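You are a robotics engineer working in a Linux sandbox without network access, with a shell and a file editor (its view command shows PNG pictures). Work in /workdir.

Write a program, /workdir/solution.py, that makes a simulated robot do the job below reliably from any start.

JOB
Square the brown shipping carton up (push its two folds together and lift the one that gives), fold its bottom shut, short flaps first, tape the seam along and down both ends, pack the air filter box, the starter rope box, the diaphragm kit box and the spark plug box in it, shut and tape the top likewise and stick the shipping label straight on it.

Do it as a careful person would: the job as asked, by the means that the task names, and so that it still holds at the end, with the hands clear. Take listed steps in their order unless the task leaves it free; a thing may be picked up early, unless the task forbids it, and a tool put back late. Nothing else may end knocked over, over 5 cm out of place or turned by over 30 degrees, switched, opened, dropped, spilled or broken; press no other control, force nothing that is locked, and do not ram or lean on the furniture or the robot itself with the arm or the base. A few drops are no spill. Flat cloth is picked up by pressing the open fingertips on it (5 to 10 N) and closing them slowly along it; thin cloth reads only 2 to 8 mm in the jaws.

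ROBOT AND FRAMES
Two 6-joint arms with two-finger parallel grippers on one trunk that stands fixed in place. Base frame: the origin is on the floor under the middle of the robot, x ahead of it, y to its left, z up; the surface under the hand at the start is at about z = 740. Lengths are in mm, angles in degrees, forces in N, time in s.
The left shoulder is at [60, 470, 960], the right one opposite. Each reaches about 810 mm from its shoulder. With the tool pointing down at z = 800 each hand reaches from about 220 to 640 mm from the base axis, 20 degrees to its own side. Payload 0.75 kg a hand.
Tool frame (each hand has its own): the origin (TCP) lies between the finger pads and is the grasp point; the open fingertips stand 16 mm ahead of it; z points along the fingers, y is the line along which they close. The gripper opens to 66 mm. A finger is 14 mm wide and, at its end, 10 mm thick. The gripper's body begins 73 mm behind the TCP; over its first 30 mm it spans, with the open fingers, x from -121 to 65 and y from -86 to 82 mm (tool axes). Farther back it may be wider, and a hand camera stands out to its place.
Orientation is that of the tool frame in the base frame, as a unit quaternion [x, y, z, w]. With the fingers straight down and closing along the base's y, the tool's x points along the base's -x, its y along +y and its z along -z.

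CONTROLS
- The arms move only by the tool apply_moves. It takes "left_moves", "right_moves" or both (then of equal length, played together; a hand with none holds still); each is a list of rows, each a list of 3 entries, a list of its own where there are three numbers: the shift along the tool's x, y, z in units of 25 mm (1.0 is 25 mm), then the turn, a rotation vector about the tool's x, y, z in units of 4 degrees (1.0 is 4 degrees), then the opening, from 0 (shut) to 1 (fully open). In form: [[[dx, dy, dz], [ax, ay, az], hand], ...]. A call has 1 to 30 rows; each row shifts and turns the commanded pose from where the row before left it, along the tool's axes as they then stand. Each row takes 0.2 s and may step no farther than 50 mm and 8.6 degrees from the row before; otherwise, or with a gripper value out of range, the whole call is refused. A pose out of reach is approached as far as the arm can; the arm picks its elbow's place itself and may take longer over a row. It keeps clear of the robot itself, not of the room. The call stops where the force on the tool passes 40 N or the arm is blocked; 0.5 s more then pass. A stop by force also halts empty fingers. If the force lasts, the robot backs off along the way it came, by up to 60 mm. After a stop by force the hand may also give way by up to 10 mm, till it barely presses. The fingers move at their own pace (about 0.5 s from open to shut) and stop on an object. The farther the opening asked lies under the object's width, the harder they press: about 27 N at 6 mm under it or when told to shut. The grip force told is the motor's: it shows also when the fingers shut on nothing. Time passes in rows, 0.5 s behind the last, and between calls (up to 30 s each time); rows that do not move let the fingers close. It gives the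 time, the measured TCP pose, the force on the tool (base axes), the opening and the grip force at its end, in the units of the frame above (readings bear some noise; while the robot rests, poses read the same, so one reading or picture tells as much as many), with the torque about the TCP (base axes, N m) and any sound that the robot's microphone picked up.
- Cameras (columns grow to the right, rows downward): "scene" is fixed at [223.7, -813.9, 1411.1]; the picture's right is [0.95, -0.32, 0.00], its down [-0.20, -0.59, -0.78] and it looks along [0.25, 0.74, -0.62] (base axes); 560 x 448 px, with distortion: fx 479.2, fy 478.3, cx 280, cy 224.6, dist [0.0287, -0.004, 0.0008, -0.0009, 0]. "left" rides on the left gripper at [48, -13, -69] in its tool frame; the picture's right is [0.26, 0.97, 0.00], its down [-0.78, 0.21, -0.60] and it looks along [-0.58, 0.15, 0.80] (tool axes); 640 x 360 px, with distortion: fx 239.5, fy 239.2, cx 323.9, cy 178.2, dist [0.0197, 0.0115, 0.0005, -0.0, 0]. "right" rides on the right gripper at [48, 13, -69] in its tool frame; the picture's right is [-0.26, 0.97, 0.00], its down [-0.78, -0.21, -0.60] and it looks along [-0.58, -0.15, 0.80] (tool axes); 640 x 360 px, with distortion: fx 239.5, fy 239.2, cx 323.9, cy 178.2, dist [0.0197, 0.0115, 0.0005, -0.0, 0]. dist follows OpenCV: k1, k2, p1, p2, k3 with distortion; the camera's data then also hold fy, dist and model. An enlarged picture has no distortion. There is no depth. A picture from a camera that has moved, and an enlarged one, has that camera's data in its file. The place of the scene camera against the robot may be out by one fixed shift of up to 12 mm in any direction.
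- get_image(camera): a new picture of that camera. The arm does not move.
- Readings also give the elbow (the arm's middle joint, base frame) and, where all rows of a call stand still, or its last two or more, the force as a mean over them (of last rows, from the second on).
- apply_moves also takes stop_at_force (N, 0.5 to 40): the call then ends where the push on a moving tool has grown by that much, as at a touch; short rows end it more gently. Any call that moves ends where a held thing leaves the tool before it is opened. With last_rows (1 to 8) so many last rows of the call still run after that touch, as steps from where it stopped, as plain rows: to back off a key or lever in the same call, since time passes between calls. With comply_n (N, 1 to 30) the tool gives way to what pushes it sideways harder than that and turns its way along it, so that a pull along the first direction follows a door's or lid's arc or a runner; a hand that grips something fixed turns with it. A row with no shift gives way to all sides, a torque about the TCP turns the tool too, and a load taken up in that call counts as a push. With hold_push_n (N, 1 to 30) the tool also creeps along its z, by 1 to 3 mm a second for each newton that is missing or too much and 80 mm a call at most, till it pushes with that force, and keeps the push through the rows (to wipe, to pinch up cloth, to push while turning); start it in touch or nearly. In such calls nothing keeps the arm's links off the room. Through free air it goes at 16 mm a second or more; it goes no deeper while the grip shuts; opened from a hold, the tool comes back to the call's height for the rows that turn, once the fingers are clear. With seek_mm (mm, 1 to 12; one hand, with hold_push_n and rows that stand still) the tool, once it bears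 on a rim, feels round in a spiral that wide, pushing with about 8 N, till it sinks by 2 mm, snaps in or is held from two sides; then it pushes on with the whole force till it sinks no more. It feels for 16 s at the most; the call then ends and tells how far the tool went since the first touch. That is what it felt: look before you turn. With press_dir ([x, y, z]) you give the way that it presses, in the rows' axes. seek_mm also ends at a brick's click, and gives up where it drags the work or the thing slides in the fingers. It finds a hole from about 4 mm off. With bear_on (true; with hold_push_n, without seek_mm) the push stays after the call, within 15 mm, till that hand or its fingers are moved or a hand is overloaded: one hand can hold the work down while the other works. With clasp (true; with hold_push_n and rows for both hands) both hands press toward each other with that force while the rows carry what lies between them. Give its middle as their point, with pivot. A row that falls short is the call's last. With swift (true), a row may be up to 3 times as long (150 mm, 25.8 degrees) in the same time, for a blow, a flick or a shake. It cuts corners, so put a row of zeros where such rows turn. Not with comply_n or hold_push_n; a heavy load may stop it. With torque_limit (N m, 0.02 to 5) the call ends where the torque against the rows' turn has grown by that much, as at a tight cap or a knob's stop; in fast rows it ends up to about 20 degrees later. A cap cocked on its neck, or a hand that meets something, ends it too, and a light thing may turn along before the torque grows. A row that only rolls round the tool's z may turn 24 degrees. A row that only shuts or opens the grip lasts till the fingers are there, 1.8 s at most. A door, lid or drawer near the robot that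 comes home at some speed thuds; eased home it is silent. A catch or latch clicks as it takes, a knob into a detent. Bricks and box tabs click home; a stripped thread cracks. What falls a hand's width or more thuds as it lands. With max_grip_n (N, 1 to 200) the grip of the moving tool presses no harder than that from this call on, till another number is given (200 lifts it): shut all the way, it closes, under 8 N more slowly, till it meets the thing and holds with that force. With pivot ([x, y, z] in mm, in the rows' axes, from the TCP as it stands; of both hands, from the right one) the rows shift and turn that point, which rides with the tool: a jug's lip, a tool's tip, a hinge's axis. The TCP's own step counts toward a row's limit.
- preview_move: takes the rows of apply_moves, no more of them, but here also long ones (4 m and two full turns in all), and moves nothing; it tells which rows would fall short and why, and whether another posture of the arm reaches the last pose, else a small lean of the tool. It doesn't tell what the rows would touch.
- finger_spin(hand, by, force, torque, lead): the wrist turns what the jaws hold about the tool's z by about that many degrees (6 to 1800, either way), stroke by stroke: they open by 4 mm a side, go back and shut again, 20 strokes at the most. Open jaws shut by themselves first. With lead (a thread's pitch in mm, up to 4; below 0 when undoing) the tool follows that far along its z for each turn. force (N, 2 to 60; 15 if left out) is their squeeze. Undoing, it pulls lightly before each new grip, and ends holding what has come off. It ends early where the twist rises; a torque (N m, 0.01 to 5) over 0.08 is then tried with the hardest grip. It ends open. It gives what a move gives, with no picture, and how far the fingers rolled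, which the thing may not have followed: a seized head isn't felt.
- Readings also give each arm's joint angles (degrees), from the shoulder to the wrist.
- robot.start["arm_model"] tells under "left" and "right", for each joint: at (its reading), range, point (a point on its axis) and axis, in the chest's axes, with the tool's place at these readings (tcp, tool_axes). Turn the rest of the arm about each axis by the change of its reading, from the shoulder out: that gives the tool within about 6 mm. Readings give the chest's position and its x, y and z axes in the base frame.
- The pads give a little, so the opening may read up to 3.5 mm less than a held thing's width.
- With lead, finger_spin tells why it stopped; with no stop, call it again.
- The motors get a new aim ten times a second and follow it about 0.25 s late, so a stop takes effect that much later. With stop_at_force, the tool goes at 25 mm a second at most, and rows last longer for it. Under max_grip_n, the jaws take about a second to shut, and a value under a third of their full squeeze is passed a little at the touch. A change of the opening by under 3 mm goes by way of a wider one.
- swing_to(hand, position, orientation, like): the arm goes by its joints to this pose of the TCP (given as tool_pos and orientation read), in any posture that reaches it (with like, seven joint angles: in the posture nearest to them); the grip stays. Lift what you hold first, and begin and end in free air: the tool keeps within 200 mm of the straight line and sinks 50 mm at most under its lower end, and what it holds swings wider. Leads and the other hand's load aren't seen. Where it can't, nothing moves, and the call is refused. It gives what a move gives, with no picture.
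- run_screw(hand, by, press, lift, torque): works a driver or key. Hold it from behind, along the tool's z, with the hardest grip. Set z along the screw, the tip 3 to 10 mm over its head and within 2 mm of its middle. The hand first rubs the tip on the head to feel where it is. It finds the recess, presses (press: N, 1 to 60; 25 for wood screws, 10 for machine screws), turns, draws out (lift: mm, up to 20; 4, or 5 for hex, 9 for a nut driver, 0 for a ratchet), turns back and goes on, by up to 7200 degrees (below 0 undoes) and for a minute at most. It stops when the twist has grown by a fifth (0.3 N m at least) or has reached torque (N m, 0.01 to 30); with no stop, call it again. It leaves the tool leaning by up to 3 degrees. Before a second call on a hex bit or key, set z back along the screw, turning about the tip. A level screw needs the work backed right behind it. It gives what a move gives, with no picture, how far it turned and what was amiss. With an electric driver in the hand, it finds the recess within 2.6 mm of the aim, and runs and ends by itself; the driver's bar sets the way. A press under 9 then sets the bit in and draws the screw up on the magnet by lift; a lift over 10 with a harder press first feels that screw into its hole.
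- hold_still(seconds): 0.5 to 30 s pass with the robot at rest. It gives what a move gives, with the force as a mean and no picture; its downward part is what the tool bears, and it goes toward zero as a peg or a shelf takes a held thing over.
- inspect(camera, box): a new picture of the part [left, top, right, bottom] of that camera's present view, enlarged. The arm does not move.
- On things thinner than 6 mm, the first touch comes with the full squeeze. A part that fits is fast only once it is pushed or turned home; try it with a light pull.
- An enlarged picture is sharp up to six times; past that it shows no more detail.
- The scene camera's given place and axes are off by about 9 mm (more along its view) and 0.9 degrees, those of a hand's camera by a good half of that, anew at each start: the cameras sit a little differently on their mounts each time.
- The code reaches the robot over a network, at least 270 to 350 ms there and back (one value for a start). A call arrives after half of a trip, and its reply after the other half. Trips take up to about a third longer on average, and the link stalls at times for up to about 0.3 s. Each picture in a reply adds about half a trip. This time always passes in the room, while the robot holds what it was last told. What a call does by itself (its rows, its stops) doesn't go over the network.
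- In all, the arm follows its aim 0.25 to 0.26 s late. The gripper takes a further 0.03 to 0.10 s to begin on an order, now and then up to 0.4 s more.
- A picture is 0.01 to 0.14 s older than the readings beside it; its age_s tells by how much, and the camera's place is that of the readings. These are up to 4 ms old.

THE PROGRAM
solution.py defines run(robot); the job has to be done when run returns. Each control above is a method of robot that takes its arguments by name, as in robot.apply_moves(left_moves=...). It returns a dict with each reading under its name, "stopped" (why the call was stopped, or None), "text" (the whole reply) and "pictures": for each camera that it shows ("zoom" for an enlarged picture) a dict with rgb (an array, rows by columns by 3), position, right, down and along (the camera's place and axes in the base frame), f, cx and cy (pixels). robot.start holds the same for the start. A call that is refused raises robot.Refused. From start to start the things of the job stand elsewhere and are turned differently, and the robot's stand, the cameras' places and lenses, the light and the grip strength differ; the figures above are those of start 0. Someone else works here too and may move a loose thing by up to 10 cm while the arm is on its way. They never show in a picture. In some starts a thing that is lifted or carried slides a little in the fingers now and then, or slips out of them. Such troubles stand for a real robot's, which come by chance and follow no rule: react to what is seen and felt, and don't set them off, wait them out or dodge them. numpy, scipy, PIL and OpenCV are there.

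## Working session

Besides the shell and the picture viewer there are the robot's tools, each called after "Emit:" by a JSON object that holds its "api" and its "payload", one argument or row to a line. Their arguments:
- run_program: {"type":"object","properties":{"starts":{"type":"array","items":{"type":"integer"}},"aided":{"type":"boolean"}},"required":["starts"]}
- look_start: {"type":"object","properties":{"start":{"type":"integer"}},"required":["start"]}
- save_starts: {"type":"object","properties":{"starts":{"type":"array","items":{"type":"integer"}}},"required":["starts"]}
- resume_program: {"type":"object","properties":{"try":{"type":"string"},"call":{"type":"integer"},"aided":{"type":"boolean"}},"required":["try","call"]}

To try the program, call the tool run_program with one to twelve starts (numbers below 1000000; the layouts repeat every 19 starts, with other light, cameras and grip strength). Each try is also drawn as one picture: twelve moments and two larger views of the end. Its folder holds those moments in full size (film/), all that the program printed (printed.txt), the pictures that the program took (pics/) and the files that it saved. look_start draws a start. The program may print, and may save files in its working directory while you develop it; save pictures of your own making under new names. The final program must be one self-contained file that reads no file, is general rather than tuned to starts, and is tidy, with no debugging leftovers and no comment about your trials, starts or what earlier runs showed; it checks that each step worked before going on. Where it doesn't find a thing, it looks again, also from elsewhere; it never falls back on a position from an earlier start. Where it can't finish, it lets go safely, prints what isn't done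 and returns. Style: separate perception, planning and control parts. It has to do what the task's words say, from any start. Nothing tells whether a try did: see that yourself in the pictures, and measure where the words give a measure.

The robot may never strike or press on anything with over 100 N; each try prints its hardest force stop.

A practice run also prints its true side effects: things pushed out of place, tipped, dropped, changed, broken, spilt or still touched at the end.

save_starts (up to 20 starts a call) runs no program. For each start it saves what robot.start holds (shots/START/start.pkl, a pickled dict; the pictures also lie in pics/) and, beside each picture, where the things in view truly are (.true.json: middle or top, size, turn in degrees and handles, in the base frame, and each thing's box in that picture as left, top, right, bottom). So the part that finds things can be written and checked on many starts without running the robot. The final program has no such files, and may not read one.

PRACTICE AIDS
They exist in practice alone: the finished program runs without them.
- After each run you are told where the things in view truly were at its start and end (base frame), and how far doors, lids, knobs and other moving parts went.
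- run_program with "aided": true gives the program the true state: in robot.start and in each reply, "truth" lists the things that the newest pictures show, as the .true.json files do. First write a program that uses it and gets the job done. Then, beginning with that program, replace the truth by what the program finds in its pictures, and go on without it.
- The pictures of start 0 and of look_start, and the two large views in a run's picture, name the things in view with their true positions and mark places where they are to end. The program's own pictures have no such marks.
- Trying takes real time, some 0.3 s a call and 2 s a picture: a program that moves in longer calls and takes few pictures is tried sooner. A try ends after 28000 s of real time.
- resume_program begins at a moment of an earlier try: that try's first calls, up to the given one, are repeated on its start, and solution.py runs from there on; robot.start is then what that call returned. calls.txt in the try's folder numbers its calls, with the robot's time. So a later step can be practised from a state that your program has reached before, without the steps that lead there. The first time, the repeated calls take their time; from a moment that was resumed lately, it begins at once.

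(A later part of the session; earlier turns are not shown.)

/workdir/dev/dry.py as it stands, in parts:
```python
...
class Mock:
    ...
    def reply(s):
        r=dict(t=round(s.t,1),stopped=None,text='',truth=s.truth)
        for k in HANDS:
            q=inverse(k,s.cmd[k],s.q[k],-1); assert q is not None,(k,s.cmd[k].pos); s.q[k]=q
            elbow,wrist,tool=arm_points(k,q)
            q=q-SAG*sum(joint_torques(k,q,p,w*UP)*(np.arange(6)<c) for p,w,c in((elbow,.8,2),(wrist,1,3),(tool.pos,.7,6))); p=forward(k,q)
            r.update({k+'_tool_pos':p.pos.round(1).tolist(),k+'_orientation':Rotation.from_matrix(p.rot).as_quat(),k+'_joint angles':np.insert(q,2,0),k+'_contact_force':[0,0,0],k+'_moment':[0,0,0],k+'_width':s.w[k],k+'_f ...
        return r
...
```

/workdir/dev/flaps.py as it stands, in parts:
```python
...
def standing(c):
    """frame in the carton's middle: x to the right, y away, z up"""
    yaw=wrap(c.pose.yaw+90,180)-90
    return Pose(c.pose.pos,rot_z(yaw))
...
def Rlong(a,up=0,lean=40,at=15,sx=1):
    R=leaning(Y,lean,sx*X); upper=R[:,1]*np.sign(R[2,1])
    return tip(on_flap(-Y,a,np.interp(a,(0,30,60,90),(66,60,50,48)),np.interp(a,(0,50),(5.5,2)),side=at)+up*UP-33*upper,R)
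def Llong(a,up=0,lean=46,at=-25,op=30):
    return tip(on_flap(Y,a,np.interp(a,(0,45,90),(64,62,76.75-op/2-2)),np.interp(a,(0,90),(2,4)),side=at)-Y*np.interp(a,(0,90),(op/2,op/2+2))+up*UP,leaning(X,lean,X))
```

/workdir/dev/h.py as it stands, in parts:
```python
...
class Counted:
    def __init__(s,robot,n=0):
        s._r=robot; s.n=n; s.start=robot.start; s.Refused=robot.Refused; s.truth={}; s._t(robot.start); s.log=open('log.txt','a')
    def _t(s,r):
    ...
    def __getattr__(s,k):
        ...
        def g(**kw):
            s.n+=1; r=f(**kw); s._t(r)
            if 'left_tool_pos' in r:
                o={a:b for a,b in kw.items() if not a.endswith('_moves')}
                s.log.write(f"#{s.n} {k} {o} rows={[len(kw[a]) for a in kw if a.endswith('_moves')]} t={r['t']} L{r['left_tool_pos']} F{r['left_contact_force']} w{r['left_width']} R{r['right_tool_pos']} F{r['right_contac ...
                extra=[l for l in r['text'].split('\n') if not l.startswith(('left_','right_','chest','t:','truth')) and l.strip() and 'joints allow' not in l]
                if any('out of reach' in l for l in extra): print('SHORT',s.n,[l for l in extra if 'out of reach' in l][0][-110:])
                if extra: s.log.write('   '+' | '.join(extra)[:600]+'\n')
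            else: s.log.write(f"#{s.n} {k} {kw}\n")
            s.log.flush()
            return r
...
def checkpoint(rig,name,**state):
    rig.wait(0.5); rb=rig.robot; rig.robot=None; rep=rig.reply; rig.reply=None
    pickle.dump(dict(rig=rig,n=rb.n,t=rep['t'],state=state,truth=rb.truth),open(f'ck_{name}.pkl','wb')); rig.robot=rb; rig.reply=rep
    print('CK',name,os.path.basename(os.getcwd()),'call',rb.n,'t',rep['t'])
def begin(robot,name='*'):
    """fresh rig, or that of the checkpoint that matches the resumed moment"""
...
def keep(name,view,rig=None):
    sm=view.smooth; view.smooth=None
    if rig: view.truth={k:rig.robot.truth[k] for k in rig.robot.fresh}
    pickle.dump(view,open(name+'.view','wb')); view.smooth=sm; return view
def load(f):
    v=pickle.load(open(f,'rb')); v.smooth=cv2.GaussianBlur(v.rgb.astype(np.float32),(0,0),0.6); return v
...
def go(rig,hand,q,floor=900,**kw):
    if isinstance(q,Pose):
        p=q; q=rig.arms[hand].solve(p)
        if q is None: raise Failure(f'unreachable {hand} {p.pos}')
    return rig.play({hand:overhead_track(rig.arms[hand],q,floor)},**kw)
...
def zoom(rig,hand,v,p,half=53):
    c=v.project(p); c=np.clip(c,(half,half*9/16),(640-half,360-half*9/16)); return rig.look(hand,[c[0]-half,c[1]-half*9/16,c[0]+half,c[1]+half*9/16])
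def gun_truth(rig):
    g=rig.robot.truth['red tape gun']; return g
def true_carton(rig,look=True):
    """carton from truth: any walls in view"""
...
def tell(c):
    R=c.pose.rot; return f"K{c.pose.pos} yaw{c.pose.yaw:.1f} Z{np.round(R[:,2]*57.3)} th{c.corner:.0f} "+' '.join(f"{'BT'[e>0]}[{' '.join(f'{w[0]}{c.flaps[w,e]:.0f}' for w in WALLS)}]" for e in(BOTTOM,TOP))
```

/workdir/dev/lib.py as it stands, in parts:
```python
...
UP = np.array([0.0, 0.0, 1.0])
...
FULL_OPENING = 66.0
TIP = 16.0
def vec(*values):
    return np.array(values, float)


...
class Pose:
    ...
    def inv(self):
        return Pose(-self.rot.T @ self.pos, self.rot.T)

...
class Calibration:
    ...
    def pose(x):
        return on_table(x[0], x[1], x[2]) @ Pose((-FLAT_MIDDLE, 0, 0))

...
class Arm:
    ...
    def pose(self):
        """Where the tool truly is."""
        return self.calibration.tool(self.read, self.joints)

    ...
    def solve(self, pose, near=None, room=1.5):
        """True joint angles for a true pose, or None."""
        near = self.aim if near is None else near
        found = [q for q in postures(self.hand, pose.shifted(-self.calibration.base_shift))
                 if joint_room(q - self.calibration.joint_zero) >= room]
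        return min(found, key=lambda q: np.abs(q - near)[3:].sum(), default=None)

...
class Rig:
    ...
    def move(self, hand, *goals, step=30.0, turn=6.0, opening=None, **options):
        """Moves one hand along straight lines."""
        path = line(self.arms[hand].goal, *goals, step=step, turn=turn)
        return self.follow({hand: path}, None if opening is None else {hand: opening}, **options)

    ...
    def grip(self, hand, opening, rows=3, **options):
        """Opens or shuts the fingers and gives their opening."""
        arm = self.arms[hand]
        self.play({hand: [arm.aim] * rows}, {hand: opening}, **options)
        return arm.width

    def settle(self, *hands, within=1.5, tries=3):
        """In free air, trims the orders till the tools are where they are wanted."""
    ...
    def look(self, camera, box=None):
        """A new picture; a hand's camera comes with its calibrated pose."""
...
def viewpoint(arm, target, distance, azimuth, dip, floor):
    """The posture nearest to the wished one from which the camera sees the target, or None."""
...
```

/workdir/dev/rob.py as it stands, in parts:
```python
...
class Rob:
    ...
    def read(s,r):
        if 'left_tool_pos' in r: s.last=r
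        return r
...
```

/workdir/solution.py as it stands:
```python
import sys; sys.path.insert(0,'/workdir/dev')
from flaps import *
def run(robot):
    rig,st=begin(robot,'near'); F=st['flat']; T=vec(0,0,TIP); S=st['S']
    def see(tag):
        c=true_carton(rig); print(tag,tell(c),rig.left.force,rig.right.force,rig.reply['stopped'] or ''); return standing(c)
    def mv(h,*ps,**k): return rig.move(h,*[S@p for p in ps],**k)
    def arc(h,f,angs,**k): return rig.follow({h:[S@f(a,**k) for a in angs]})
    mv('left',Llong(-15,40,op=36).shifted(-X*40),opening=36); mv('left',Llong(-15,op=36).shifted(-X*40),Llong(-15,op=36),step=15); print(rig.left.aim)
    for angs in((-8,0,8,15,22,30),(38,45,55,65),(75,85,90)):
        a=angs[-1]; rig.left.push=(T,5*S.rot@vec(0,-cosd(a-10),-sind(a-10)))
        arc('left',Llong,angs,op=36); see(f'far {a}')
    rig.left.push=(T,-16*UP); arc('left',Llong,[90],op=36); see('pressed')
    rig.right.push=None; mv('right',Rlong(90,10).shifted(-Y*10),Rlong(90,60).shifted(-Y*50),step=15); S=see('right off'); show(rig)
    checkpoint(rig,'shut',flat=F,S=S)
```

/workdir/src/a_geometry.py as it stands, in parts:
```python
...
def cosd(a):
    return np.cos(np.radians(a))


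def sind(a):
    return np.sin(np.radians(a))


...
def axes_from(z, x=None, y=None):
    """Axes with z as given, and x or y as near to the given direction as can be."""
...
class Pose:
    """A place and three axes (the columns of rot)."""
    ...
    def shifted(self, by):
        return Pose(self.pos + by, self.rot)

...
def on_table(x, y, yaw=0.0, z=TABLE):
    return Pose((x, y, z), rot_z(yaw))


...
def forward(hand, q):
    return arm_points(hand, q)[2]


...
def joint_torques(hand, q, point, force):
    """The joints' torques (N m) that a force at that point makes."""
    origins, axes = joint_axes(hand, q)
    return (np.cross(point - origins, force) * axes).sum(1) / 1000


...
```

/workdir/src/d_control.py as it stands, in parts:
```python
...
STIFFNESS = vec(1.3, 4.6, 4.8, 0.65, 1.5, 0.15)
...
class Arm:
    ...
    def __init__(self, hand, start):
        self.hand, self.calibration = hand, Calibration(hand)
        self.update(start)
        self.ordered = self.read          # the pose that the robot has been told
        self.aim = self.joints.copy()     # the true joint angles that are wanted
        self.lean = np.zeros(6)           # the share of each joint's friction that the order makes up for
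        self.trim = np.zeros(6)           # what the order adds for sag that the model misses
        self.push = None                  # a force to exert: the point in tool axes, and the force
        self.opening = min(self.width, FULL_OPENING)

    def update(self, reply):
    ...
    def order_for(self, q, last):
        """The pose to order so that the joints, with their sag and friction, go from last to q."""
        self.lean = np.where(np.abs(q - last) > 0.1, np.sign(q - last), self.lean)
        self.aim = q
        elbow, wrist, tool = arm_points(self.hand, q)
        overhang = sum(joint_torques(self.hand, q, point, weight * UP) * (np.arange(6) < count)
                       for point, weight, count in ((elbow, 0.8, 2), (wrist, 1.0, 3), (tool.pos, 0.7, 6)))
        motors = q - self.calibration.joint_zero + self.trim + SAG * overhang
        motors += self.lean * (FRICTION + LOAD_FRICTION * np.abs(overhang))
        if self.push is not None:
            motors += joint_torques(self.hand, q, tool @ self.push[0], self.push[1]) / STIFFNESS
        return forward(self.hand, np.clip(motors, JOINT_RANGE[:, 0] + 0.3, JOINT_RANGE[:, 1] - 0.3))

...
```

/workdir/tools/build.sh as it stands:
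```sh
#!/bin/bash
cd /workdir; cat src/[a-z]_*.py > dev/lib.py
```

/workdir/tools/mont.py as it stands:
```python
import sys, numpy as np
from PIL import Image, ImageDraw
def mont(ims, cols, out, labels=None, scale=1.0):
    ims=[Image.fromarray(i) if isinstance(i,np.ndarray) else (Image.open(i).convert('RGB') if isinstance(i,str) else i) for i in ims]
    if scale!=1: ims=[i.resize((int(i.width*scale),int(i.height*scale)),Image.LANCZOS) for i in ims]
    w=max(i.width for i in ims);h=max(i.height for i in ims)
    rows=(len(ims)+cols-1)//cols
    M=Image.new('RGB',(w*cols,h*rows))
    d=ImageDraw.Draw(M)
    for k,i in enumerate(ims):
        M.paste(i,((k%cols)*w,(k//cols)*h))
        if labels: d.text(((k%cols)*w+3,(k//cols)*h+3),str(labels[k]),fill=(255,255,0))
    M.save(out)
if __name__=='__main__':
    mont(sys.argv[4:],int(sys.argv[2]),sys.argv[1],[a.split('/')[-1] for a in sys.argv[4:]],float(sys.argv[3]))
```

```bash
cd /workdir; cat runs/020*/solution.py; echo ------; cat runs/022*/solution.py; ls v | head -80; python3 - <<'EOF'
import json,glob
for f in glob.glob('/workdir/shots/14/pics/*true.json')[:3]:
    for t in json.load(open(f)) if isinstance(json.load(open(f)),list) else json.load(open(f)).get('things',[]):
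        if 'gun' in t['name'] or 'label' in t['name'] or 'inside' in t['name']: print(t)
EOF
```

```text
import sys; sys.path.insert(0,'/workdir/dev')
from h import *
def run(robot):
    rig,st=begin(robot,'cal'); F=st['flat']; a=rig.right
    for h in HANDS: rig.anchor(h)
    G=on_table(449,-346,10,769); GRIP=Pose((-55,-17,-10),POINTING_DOWN)
    go(rig,'right',(G@GRIP).shifted(UP*70),850); rig.settle('right'); keep('above',rig.look('right'),rig)
    rig.move('right',G@GRIP,step=15); show(rig,'at',['right']); print('w',rig.grip('right',0,5),rig.reply['right_finger_force']); keep('gripped',rig.look('right'),rig)
    def rel(tag):
        g=gun_truth(rig); print(tag,'centre',a.pose.inv()@g['centre'],'handle',a.pose.inv()@g['handles'][0],g['yaw'],g['tilt'],'w',a.width,'F',a.force,rig.reply['right_moment'])
    rel('gripped')
    rig.move('right',(G@GRIP).shifted(UP*40),step=10); rig.wait(1); rel('lift'); show(rig,'lift',['right']); keep('lifted',rig.look('right'),rig)
    rig.move('right',(G@GRIP).shifted(UP*200),step=25); rig.wait(1); rel('high')
    def gun(roller,alpha,t=vec(0,1,0)):
        x=-UP*cosd(alpha)-t*sind(alpha); R=axes_from(np.cross(UP,t),x=x)
        return Pose(roller,R)@Pose((-141.5,51,0))@GRIP
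    P=gun(vec(400,-180,752+12+60),0); q=a.solve(P); print(q)
    rig.move('right',P); rig.wait(1); rel('vert'); show(rig,'vert',['right']); keep('vert',rig.look('right'),rig)
    go(rig,'left',viewpoint(rig.left,vec(400,-130,775),300,-60,25,800),850); v=rig.look('left'); rig.look('scene')
    checkpoint(rig,'gun',flat=F)
------
import sys; sys.path.insert(0,'/workdir/dev')
from h import *
def run(robot):
    rig,st=begin(robot,'gun'); F=st['flat']; a=rig.right
    GRIP=Pose((-55,-17,-10),POINTING_DOWN)
    def gun(roller,alpha,t=vec(0,1,0)):
        x=-UP*cosd(alpha)-t*sind(alpha); R=axes_from(np.cross(UP,t),x=x)
        return Pose(roller,R)@Pose((-141.5,51,0))@GRIP
    ROLLER=GRIP.inv()@vec(141.5,-51,0)
    def pic(tag):
        rig.look('scene',[280,130,420,242]); g=gun_truth(rig); print(tag,'roller',a.pose@ROLLER,'centre',a.pose.inv()@g['centre'],'F',a.force,rig.reply['stopped'])
    rest(rig,'left')
    for al,f,y0,y1 in ((0,20,-180,-80),(35,15,-180,-80),(-35,12,-180,-80),(0,12,-80,-180)):
        a.push=None
        rig.move('right',gun(vec(400,y0,764+20),al),step=25)
        a.push=(ROLLER,vec(0,0,-f))
        rig.move('right',gun(vec(400,y0,760),al),step=10); rig.wait(1)
        rig.move('right',gun(vec(400,y1,760),al),step=6); pic(f'{al} {f}')
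        a.push=None
        rig.move('right',gun(vec(400,y1,764+30),al),step=10)
    pic('end')
a.png
b.png
{'name': 'brown shipping carton inside', 'top': [360.0, 55.0, 818.0], 'size': [208.0, 138.0], 'yaw': -90.0}
{'name': 'shipping label', 'centre': [605.0, -170.0, 815.0], 'size': [76.0, 114.0, 0.0], 'yaw': -90.0, 'tilt': 0, 'foot_top_z': [814.0, 816.0], 'box': [272, 138, 315, 156]}
{'name': 'red tape gun', 'centre': [449.0, -346.0, 769.0], 'size': [307.0, 125.0, 58.0], 'yaw': 10.0, 'tilt': 0, 'foot_top_z': [740.0, 798.0], 'handles': [[360.0, -379.0, 769.0]], 'box': [315, 119, 428, 161]}
{'name': 'brown shipping carton inside', 'top': [360.0, 55.0, 818.0], 'size': [208.0, 138.0], 'yaw': -90.0}
{'name': 'shipping label', 'centre': [605.0, -170.0, 815.0], 'size': [76.0, 114.0, 0.0], 'yaw': -90.0, 'tilt': 0, 'foot_top_z': [814.0, 816.0], 'box': [280, 225, 343, 277]}
{'name': 'red tape gun', 'centre': [449.0, -346.0, 769.0], 'size': [307.0, 125.0, 58.0], 'yaw': 10.0, 'tilt': 0, 'foot_top_z': [740.0, 798.0], 'handles': [[360.0, -379.0, 769.0]], 'box': [46, 59, 208, 224]}
{'name': 'brown shipping carton inside', 'top': [360.0, 55.0, 818.0], 'size': [208.0, 138.0], 'yaw': -90.0}
{'name': 'shipping label', 'centre': [605.0, -170.0, 815.0], 'size': [76.0, 114.0, 0.0], 'yaw': -90.0, 'tilt': 0, 'foot_top_z': [814.0, 816.0]}
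{'name': 'red tape gun', 'centre': [449.0, -346.0, 769.0], 'size': [307.0, 125.0, 58.0], 'yaw': 10.0, 'tilt': 0, 'foot_top_z': [740.0, 798.0], 'handles': [[360.0, -379.0, 769.0]]}
```

```bash
cd /workdir; ls runs/020*/pics runs/019*/pics runs/01[0-8]*/pics | head -120
```

```text
runs/010_start14/pics:
065_scene.json
065_scene.png
068_right.json
068_right.png
069_left.json
069_left.png
070_scene.json
070_scene.png
077_right.json
077_right.png
078_left.json
078_left.png
079_scene.json
079_scene.png

runs/015_start14/pics:
086_scene.json
086_scene.png
089_right.json
089_right.png
090_left.json
090_left.png
091_scene.json
091_scene.png
098_right.json
098_right.png
099_left.json
099_left.png
100_scene.json
100_scene.png

runs/017_start14/pics:
058_right.json
058_right.png
059_zoom.json
059_zoom.png
063_right.json
063_right.png
064_zoom.json
064_zoom.png
068_left.json
068_left.png
069_zoom.json
069_zoom.png
080_scene.json
080_scene.png
089_scene.json
089_scene.png

runs/018_start14/pics:
084_scene.json
084_scene.png
092_right.json
092_right.png
093_left.json
093_left.png
094_scene.json
094_scene.png

runs/019_start14/pics:
085_scene.json
085_scene.png
098_scene.json
098_scene.png
101_scene.json
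101_scene.png
107_scene.json
107_scene.png
113_scene.json
113_scene.png
116_scene.json
116_scene.png

runs/020_start14/pics:
058_right.json
058_right.png
061_right.json
061_right.png
065_right.json
065_right.png
072_right.json
072_right.png
074_left.json
074_left.png
076_scene.json
076_scene.png
```

```bash
cd /workdir; python3 tools/mont.py v/a.png 2 1.3 runs/020_start14/pics/058_right.png runs/020_start14/pics/074_left.png runs/017_start14/pics/058_right.png runs/017_start14/pics/064_zoom.png
```

```text
(no output)
```

View /workdir/v/a.png

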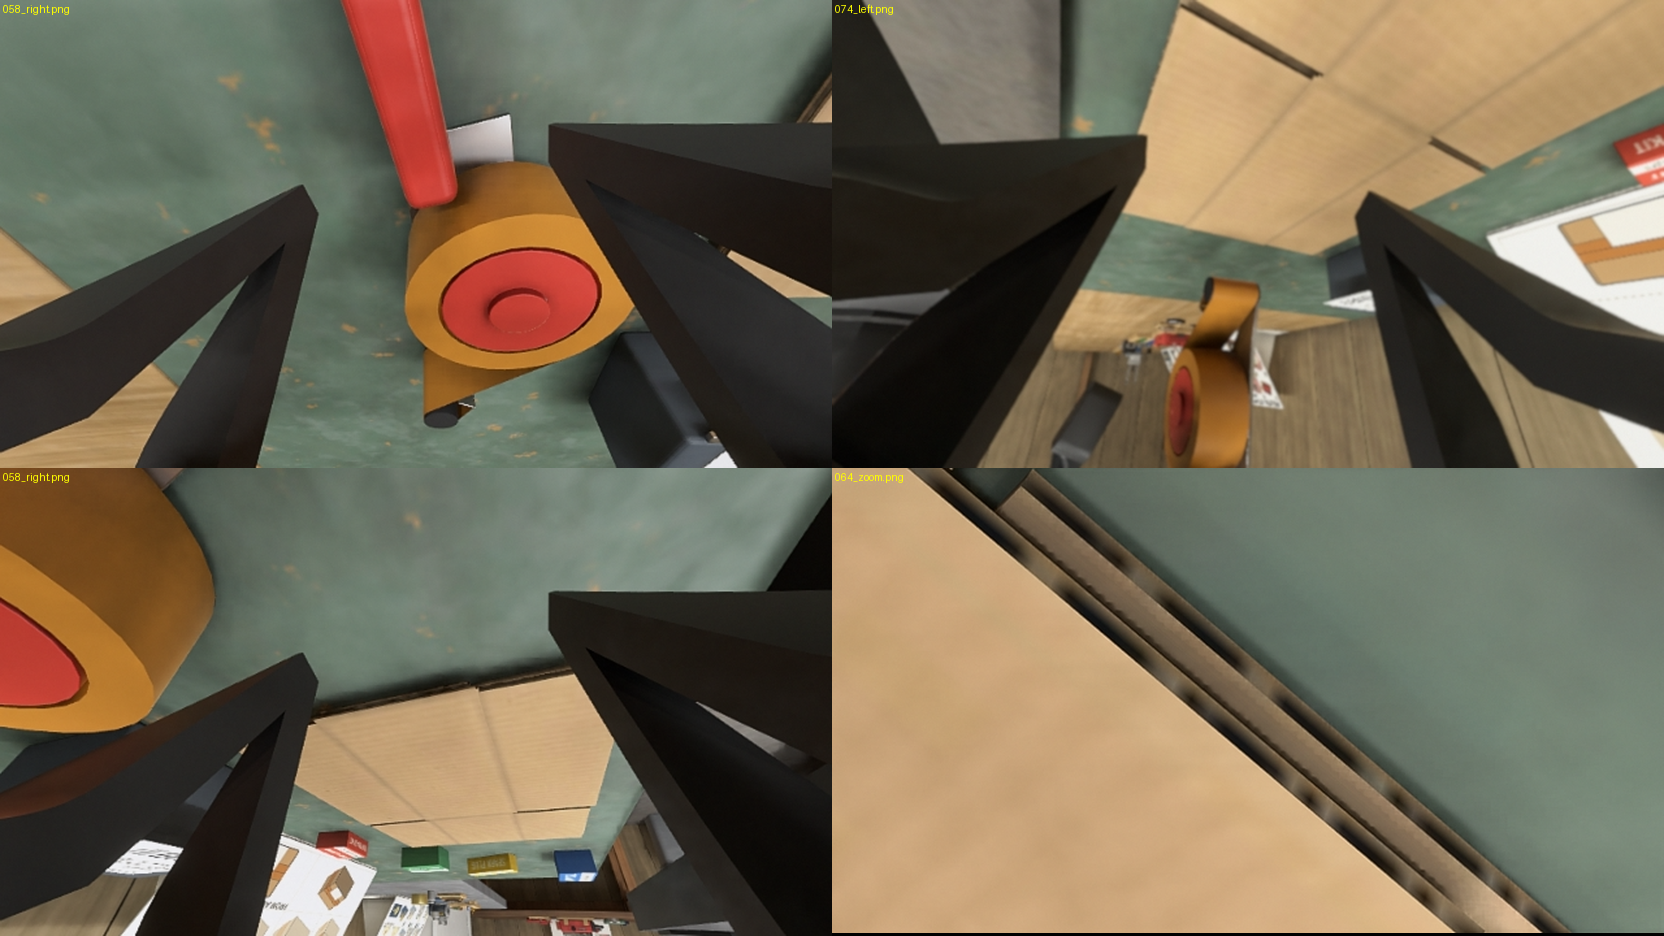

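```bash
cd /workdir; cat >> dev/flaps.py <<'EOF'
GRIP=Pose((-50,-17,-10),POINTING_DOWN)
ROLLER=GRIP.inv()@vec(141.5,-51,0)
TOPZ,ENDX=LONG_HINGE+CARD/2,HALF_LENGTH+CARD
def gun(x,z,alpha,y=0):
    """tool pose in the standing frame: roller's axis at (x,y,z); travel toward -x"""
    R=axes_from(-Y,x=-UP*cosd(alpha)+X*sind(alpha))
    return Pose((x,y,z),R)@Pose((-141.5,51,0))@GRIP
EOF
cat > solution.py <<'EOF'
import sys; sys.path.insert(0,'/workdir/dev')
from flaps import *
def run(robot):
    rig,st=begin(robot,'shut'); F=st['flat']; T=vec(0,0,TIP); S=st['S']; a=rig.right
    def see(tag):
        c=true_carton(rig); g=gun_truth(rig); print(tag,tell(c)[:52],a.force,'roller',S.inv()@(a.pose@ROLLER),'gunc',a.pose.inv()@g['centre'] if 'red tape gun' in rig.robot.fresh else '',[k for k in rig.robot.fresh if 'tape' in k and 'gun' not in k],rig.reply['stopped'] or ''); return standing(c)
    def mv(h,*ps,**k): return rig.move(h,*[S@p for p in ps],**k)
    G=on_table(449,-346,10,769)
    mv('right',Rlong(90,90).shifted(vec(130,-60,0)))
    go(rig,'right',a.solve((G@GRIP).shifted(UP*70),vec(0,0,90,0,80,0)),900); rig.settle('right')
    rig.move('right',G@GRIP,step=15); print('w',rig.grip('right',0,5))
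    a.push=(GRIP.inv()@vec(30,0,0),4.5*UP)
    rig.move('right',(G@GRIP).shifted(UP*40),step=10); rig.move('right',(G@GRIP).shifted(UP*200),step=25)
    mv('right',gun(ENDX+60,TOPZ-30,-55)); print(a.aim); mv('right',gun(ENDX+30,TOPZ-55,-55)); rig.settle('right'); see('ready'); keep('ready',rig.look('right'),rig)
    checkpoint(rig,'gunready',flat=F,S=S)
    W=(GRIP.inv()@vec(30,0,0),4.5*UP)
    def press(n,f):
        # weight and roller force as one wrench is not available: roller force only, weight by trim
        a.push=(ROLLER,-f*(S.rot@n))
    a.trim=a.trim+joint_torques('right',a.aim,forward('right',a.aim)@W[0],W[1])/STIFFNESS
    a.push=None; mv('right',gun(ENDX+12,TOPZ-55,-55),step=6); see('touch')
    press(X,8); mv('right',gun(ENDX+12,TOPZ-55,-55)); see('press')
    mv('right',gun(ENDX+12,TOPZ-25,-55),step=5); see('up'); keep('up',rig.look('right'),rig)
    mv('right',gun(ENDX+12,TOPZ,-50),step=5); see('up')
    for b,al in((30,-40),(60,-20),(90,0)):
        n=X*cosd(b)+UP*sind(b); press(n,8); mv('right',gun(ENDX+12*n[0],TOPZ+12*n[2],al),turn=4)
    see('corner')
    mv('right',gun(50,TOPZ+12,10),step=5); see('top'); keep('top',rig.look('right'),rig); rig.look('left')
    checkpoint(rig,'taped1',flat=F,S=S)
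EOF
cd dev; python3 dry.py 033_start14 shut | cut -c1-150
```

```text
resumed 033_start14/ck_shut.pkl
w 0.0
[  45.7    8.2  149.6 -129.3   75.5   38. ]
ready K[418.1  23.7 865.6] yaw-92.9 Z[  0.  -0. -57.] th88 [0. 0. 0.] roller [142.9   0.3  -1.3] gunc [-61.4 172.6  39. ] [] 
CK gunready 000_start14 call 208 t 424.2
touch K[418.1  23.7 865.6] yaw-92.9 Z[  0.  -0. -57.] th88 [0. 0. 0.] roller [125.   -0.7  -4. ] gunc [-46.3 181.4  40.2] [] 
press K[418.1  23.7 865.6] yaw-92.9 Z[  0.  -0. -57.] th88 [0. 0. 0.] roller [ 99.3 -19.4  13.6] gunc [-13.6 200.3  38.7] [] 
up K[418.1  23.7 865.6] yaw-92.9 Z[  0.  -0. -57.] th88 [0. 0. 0.] roller [ 99.3 -18.4  54.1] gunc [-30.8 233.1  36.5] [] 
up K[418.1  23.7 865.6] yaw-92.9 Z[  0.  -0. -57.] th88 [0. 0. 0.] roller [ 98.6 -18.   81. ] gunc [-65.6 266.8  36.9] [] 
corner K[418.1  23.7 865.6] yaw-92.9 Z[  0.  -0. -57.] th88 [0. 0. 0.] roller [122.7  -6.9  46.8] gunc [-344.4  203.3   53.8] [] 
top K[418.1  23.7 865.6] yaw-92.9 Z[  0.  -0. -57.] th88 [0. 0. 0.] roller [52.7 -8.  43.8] gunc [-387.9  247.7   55.6] [] 
CK taped1 000_start14 call 226 t 442.1
dry ok, t 44 call 191
```

```bash
cd /workdir; python3 - <<'EOF'
s=open('src/d_control.py').read()
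s=s.replace("""        self.opening = min(self.width, FULL_OPENING)
""","""        self.carry = None                 # likewise, the force that bears a held thing
        self.opening = min(self.width, FULL_OPENING)
""")
s=s.replace("""        if self.push is not None:
            motors += joint_torques(self.hand, q, tool @ self.push[0], self.push[1]) / STIFFNESS
""","""        for point, force in filter(None, (self.push, self.carry)):
            motors += joint_torques(self.hand, q, tool @ point, force) / STIFFNESS
""")
open('src/d_control.py','w').write(s)
s=open('solution.py').read()
s=s.replace("a.push=(GRIP.inv()@vec(30,0,0),4.5*UP)","a.carry=(GRIP.inv()@vec(30,0,0),4.5*UP)")
s=s.replace("    a.trim=a.trim+joint_torques('right',a.aim,forward('right',a.aim)@W[0],W[1])/STIFFNESS\n","")
open('solution.py','w').write(s)
EOF
sh tools/build.sh; cd dev; python3 dry.py 033_start14 shut | cut -c1-150 | tail -1
```

```text
dry ok, t 44 call 191
```

Emit:
{"api": "resume_program", "payload": {
  "try": "033_start14",
  "call": 191,
  "aided": true
}}

```text
start 14: the program ran to its end; ended at 448 s after 33 calls; force stops 0; side effects: parcel back bottom is still touched; parcel front bottom is still touched; parcel gun is still touched; picture: runs/034_start14/film.png
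truly, at the start (base frame, mm): brown shipping carton middle [405.0, 55.0, 742.0], turned -90.0 degrees; air filter box middle [289.0, 320.0, 757.0], turned -90.0 degrees; brown shipping carton inside top [360.0, 55.0, 818.0], turned -90.0 degrees; starter rope box middle [523.0, 217.0, 755.0], turned -177.0 degrees; diaphragm kit box middle [615.0, 103.0, 751.0], turned -94.0 degrees; spark plug box middle [427.0, 308.0, 753.0], turned 22.0 degrees; shipping label middle [605.0, -170.0, 815.0], turned -90.0 degrees; brown shipping carton back bottom flap middle [316.0, -95.0, 751.0], turned to 0.0 degrees (shut 90.0, open 0.0); brown shipping carton back wall middle [405.0, -95.0, 751.0], turned to 178.0 degrees (shut 90.0, open 0.0); brown shipping carton back top flap middle [494.0, -95.0, 751.0], turned to 0.0 degrees (shut 90.0, open 0.0); brown shipping carton front bottom flap middle [316.0, 55.0, 742.0], turned to 0.0 degrees (shut 90.0, open 0.0); brown shipping carton left bottom flap middle [320.0, 90.0, 748.0], turned to 0.0 degrees (shut 90.0, open 0.0); brown shipping carton left wall middle [405.0, 90.0, 748.0], turned to 2.0 degrees (shut 90.0, open 0.0); brown shipping carton front top flap middle [494.0, 55.0, 742.0], turned to 0.0 degrees (shut 90.0, open 0.0); brown shipping carton left top flap middle [490.0, 90.0, 748.0], turned to 0.0 degrees (shut 90.0, open 0.0); red tape gun middle [449.0, -346.0, 769.0], turned 10.0 degrees
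truly, at the end (base frame, mm): brown shipping carton middle [344.0, 31.0, 865.0], turned -93.0 degrees; air filter box middle [307.0, 460.0, 757.0], turned 1.0 degrees; brown shipping carton inside top [420.0, 27.0, 910.0], turned -93.0 degrees; starter rope box middle [539.0, 451.0, 755.0], turned -180.0 degrees; diaphragm kit box middle [615.0, 103.0, 751.0], turned -94.0 degrees; spark plug box middle [417.0, 490.0, 753.0], turned 1.0 degrees; shipping label middle [605.0, -170.0, 815.0], turned -90.0 degrees; brown shipping carton back bottom flap middle [458.0, 19.0, 917.0], turned to 90.3 degrees (shut 90.0, open 0.0); brown shipping carton left bottom flap middle [422.0, 97.0, 913.0], turned to 90.0 degrees (shut 90.0, open 0.0); brown shipping carton front bottom flap middle [382.0, 29.0, 916.0], turned to 90.3 degrees (shut 90.0, open 0.0); red tape gun middle [417.0, -52.0, 1079.0], turned -97.0 degrees; brown shipping carton back wall middle [497.0, 17.0, 866.0], turned to 92.5 degrees (shut 90.0, open 0.0); brown shipping carton right bottom flap middle [418.0, -50.0, 913.0], turned to 90.0 degrees (shut 90.0, open 0.0); brown shipping carton left wall middle [426.0, 135.0, 866.0], turned to 87.5 degrees (shut 90.0, open 0.0); brown shipping carton left top flap middle [427.0, 135.0, 781.0], turned to 0.0 degrees (shut 90.0, open 0.0); brown shipping carton front top flap middle [351.0, 30.0, 777.0], turned to 10.4 degrees (shut 90.0, open 0.0)
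truly, parts that move: brown shipping carton back bottom flap turns from 90 (shut) to 0 (open) degrees: 0 at the start, -1.4 to 90.3 on the way, 90.3 at the end; brown shipping carton back wall turns from 90 (shut) to 0 (open) degrees: 178 at the start, 92.5 to 178 on the way, 92.5 at the end; brown shipping carton back top flap turns from 90 (shut) to 0 (open) degrees: 0 at the start, 0 to 2.5 on the way, 2.5 at the end; brown shipping carton front bottom flap turns from 90 (shut) to 0 (open) degrees: 0 at the start, 0 to 90.3 on the way, 90.3 at the end; brown shipping carton left bottom flap turns from 90 (shut) to 0 (open) degrees: 0 at the start, 0 to 90 on the way, 90 at the end; brown shipping carton left wall turns from 90 (shut) to 0 (open) degrees: 2 at the start, 2 to 87.5 on the way, 87.5 at the end; brown shipping carton front top flap turns from 90 (shut) to 0 (open) degrees: 0 at the start, 0 to 14.2 on the way, 10.4 at the end; brown shipping carton left top flap turns from 90 (shut) to 0 (open) degrees: 0 at the start, 0 to 0 on the way, 0 at the end
resumed 033_start14/ck_shut.pkl
w 21.8
[  45.7    8.2  149.6 -129.3   75.5   38. ]
ready K[419.2  23.6 865.8] yaw-92.8 Z[  1.  -0. -57.] th87 [-0.4  1.3 -2.3] roller [142.9   1.3  -0.6] gunc [-44.8  13.7  -4.5] [] 
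CK gunready 034_start14 call 206 t 424.3
touch K[419.2  23.6 865.8] yaw-92.8 Z[  1.  -0. -57.] th87 [-1.7 -2.9 -1. ] roller [124.4   1.1  -0.3] gunc [-44.5  13.8  -4.6] [] 
press K[419.3  23.7 865.8] yaw-92.8 Z[  1.  -0. -57.] th87 [ -2.9 -10.8  -1. ] roller [122.3   0.4   0.6] gunc [-43.8  14.5  -3.9] [] 
up K[419.7  23.7 865.8] yaw-92.7 Z[  0.  -0. -57.] th87 [ 0.6 -6.8 -9.8] roller [119.5  -2.1  30.3] gunc [-44.   16.3  -3.9] [] 
up K[420.1  23.7 865.9] yaw-92.7 Z[  1.  -0. -57.] th88 [-0.5 -0.1 -8.3] roller [ 99.2 -15.7  72.9] gunc [-43.6  16.6  -3.9] [] 
corner K[420.2  23.7 865.9] yaw-92.7 Z[  1.  -0. -57.] th88 [-1.2 -5.9 -4.2] roller [124.6  -5.2  49.7] gunc [-42.   14.2  -6.4] [] 
top K[420.4  23.7 865.9] yaw-92.8 Z[  0.  -0. -57.] th88 [-2.5 -7.  -1.1] roller [56.5 -2.4 56.6] gunc [-41.1  14.7  -7.2] [] 
CK taped1 034_start14 call 224 t 447.6
```

```bash
cd /workdir; ls runs/034_start14/pics | grep png; tail -22 runs/034_start14/log.txt | cut -c1-260 | grep -v get_image
```

```text
251_scene.png
252_right.png
255_scene.png
257_scene.png
259_scene.png
260_right.png
262_scene.png
266_scene.png
268_scene.png
269_right.png
270_left.png
#207 apply_moves {} rows=[3] t=425.7 L[436.3, 53.8, 937.8] F[0.2, -0.6, 22.7] w35.8 R[410.6, -266.9, 944.2] F[-1.7, -2.9, -1.0] w21.8 stop=None
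#209 apply_moves {} rows=[1] t=427.4 L[436.4, 54.0, 937.6] F[-0.5, 0.8, 22.4] w35.8 R[411.1, -265.1, 944.3] F[-2.9, -10.8, -1.0] w21.8 stop=None
   heard: rip
#211 apply_moves {} rows=[6] t=430.0 L[436.6, 54.1, 937.6] F[-1.0, 1.1, 23.2] w35.8 R[411.4, -262.0, 974.5] F[0.6, -6.8, -9.8] w22.6 stop=None
   heard: rip
#214 apply_moves {} rows=[9] t=433.5 L[436.7, 54.1, 937.7] F[0.4, 0.7, 23.8] w35.8 R[404.3, -239.9, 1019.8] F[-0.5, -0.1, -8.3] w22.6 stop=None
   heard: rip, rip
#216 apply_moves {} rows=[4] t=435.6 L[436.7, 54.2, 937.7] F[-1.1, 0.5, 23.4] w35.8 R[403.8, -222.5, 1047.1] F[-0.5, 0.7, -8.6] w22.1 stop=None
#217 apply_moves {} rows=[6] t=437.6 L[436.7, 54.2, 937.7] F[-0.2, 0.1, 22.9] w35.8 R[406.8, -173.7, 1091.9] F[-1.0, -4.4, -1.9] w22.1 stop=None
#218 apply_moves {} rows=[6] t=439.6 L[436.7, 54.2, 937.7] F[-0.4, 1.6, 22.6] w35.8 R[415.0, -113.3, 1111.4] F[-1.2, -5.9, -4.2] w22.1 stop=None
#220 apply_moves {} rows=[20] t=444.9 L[436.8, 54.3, 937.6] F[0.2, 0.7, 22.6] w35.8 R[419.0, -18.9, 1120.8] F[-2.5, -7.0, -1.1] w22.1 stop=None
   heard: rip
#224 hold_still {'seconds': 0.5} rows=[] t=447.6 L[436.9, 54.3, 937.7] F[0.1, 0.3, 22.6] w35.8 R[419.0, -18.5, 1120.8] F[-1.2, -5.4, -1.5] w22.1 stop=None
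```

View /workdir/runs/034_start14/film.png

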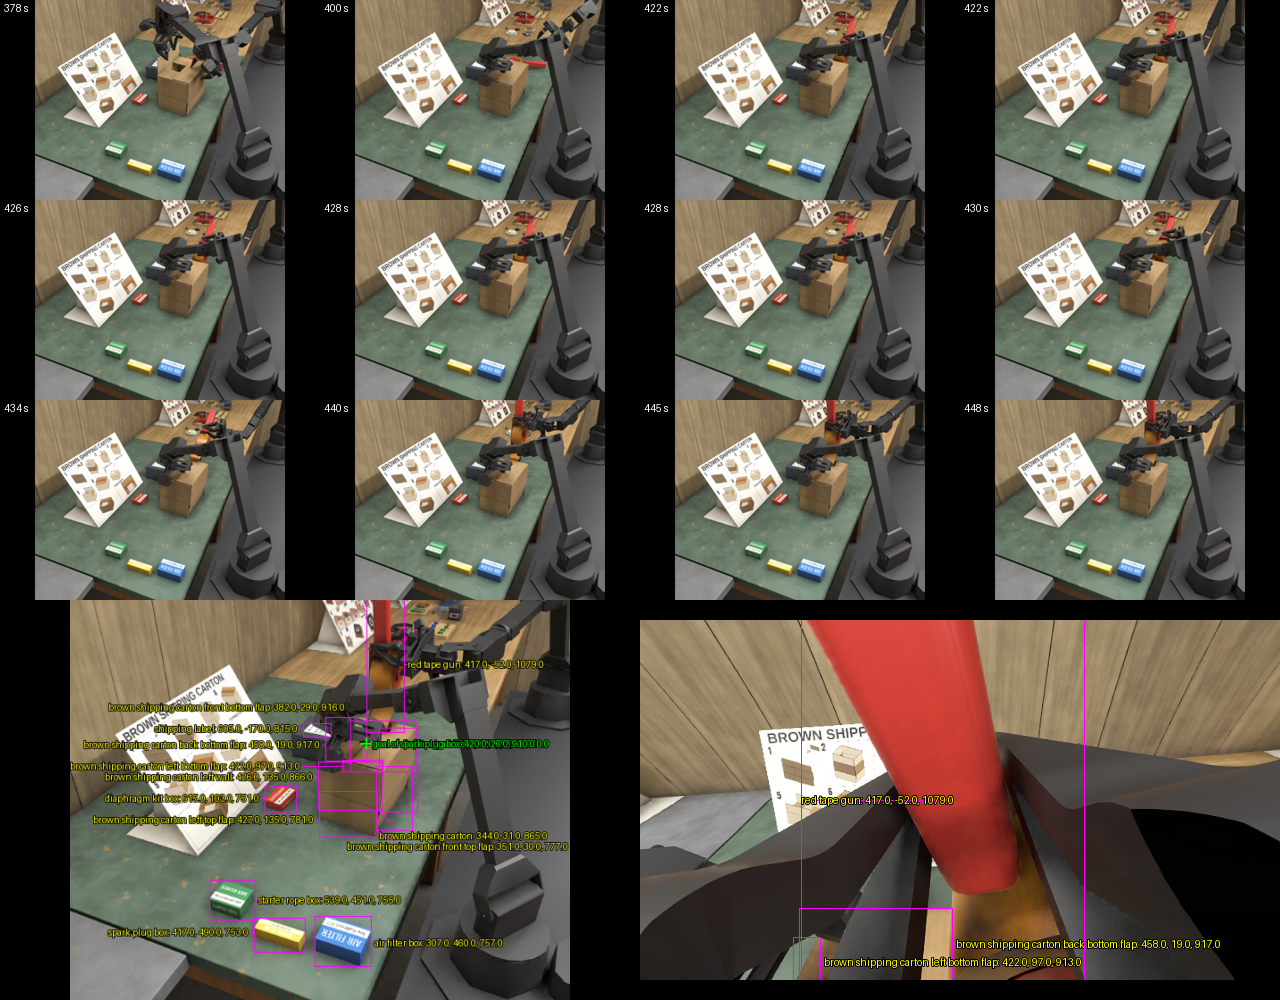

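```bash
cd /workdir; python3 tools/mont.py v/a.png 2 1.3 runs/034_start14/pics/270_left.png runs/034_start14/pics/269_right.png runs/034_start14/pics/260_right.png; grep -h heard runs/02[12]*/log.txt | sort | uniq -c
```

```text
(no output)
```

View /workdir/v/a.png

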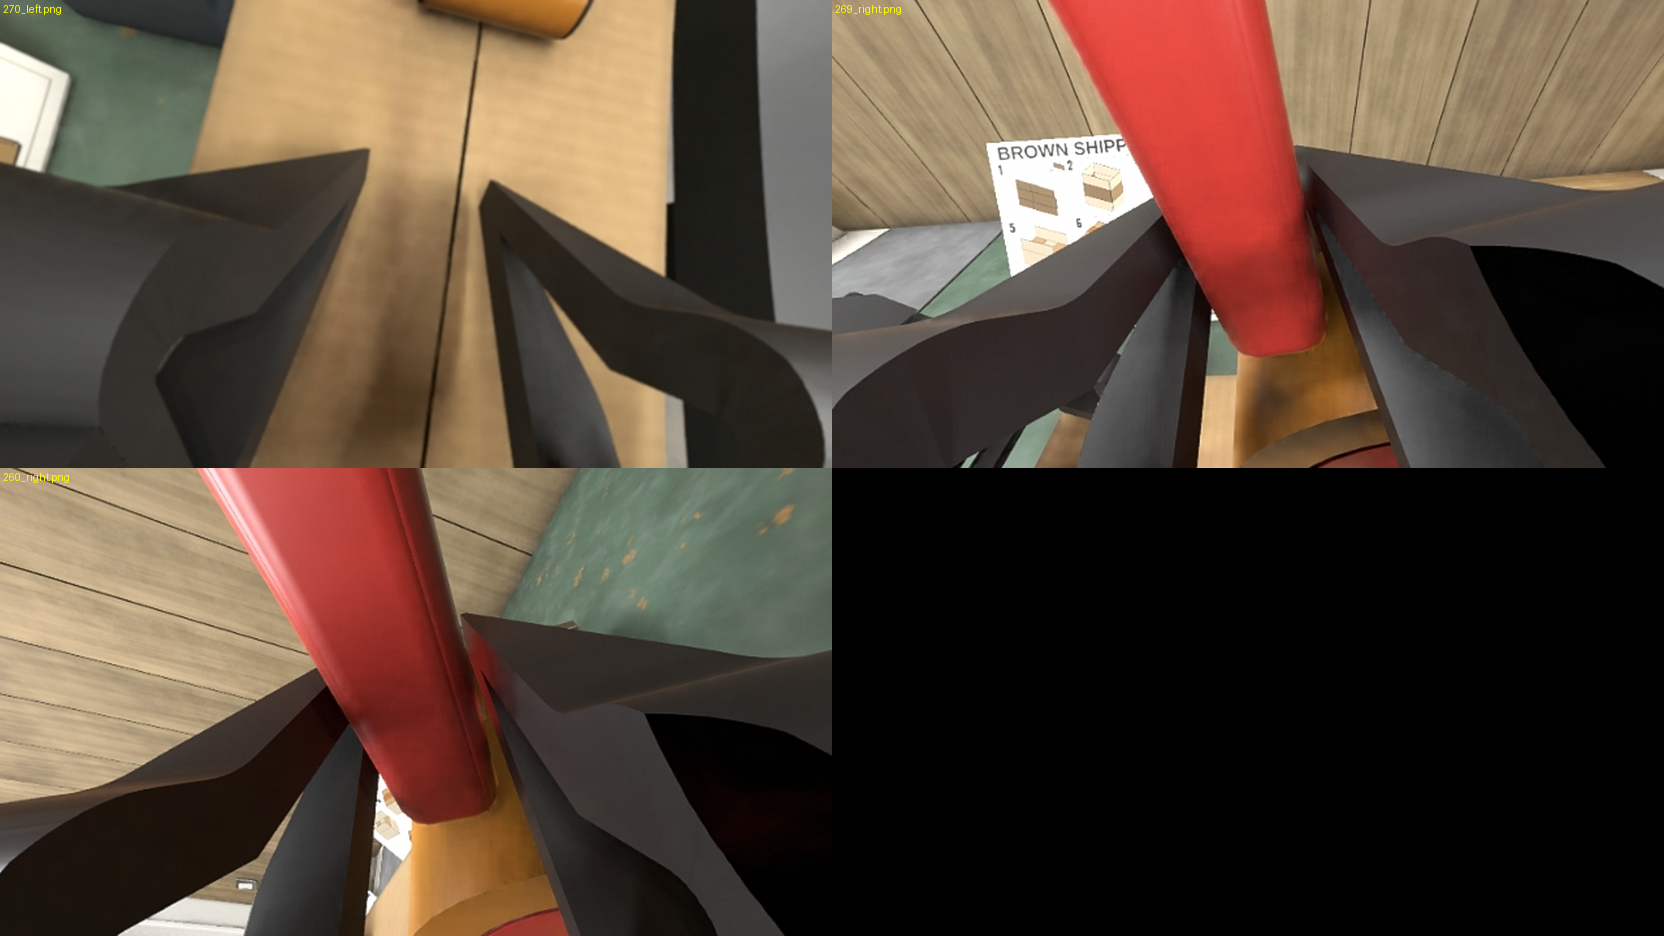

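```bash
cd /workdir; python3 - <<'EOF'
s=open('dev/h.py').read()
s=s.replace("                if extra: s.log.write","                s.heard+=[f'{s.n}:'+l[7:] for l in extra if l.startswith('heard')]\n                if extra: s.log.write")
s=s.replace("s._r=robot;","s._r=robot; s.heard=[];")
s+='''def heard(rig):
    h,rig.robot.heard=rig.robot.heard,[]; return ' '.join(h)
'''
open('dev/h.py','w').write(s)
EOF
cat > solution.py <<'EOF'
import sys; sys.path.insert(0,'/workdir/dev')
from flaps import *
def run(robot):
    rig,st=begin(robot,'taped1'); F=st['flat']; T=vec(0,0,TIP); S=st['S']; a=rig.right
    def see(tag):
        v=rig.look('left'); c=true_carton(rig,False); g=gun_truth(rig); print(tag,tell(c)[:70],a.force,'roller',S.inv()@(a.pose@ROLLER),'gunc',a.pose.inv()@g['centre'] if 'red tape gun' in rig.robot.fresh else '',[k for k in rig.robot.fresh if 'tape' in k and 'gun' not in k],rig.reply['stopped'] or '',heard(rig)); 
        zoom(rig,'left',v,S@vec(40,0,TOPZ+15),130)
    def mv(h,*ps,**k): return rig.move(h,*[S@p for p in ps],**k)
    def press(n,f): a.push=(ROLLER,-f*(S.rot@n))
    rig.left.push=None; mv('left',Llong(90,15,op=36),Llong(90,70,op=36).shifted(-X*60),step=15)
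    go(rig,'left',viewpoint(rig.left,S@vec(40,0,TOPZ),280,-135,35,900),940); see('left off')
    press(UP,3); mv('right',gun(20,TOPZ+12,0),step=5); see('3N')
    a.push=None; mv('right',gun(20,TOPZ+45,0),step=5); see('lifted')
    mv('right',gun(-10,TOPZ+12,0),step=5); press(UP,8);  mv('right',gun(-20,TOPZ+12,0),step=5); see('down')
    press(UP,5)
    for al in (-30,-45,-55,-65): mv('right',gun(-20,TOPZ+12,al),turn=3); print(al,heard(rig),a.force)
    see('tilted')
    a.push=None; mv('right',gun(-20,TOPZ+50,-65),step=5); see('up')
EOF
cd dev; python3 dry.py 034_start14 taped1 | cut -c1-150 | tail -1
```

```text
dry ok, t 23 call 224
```

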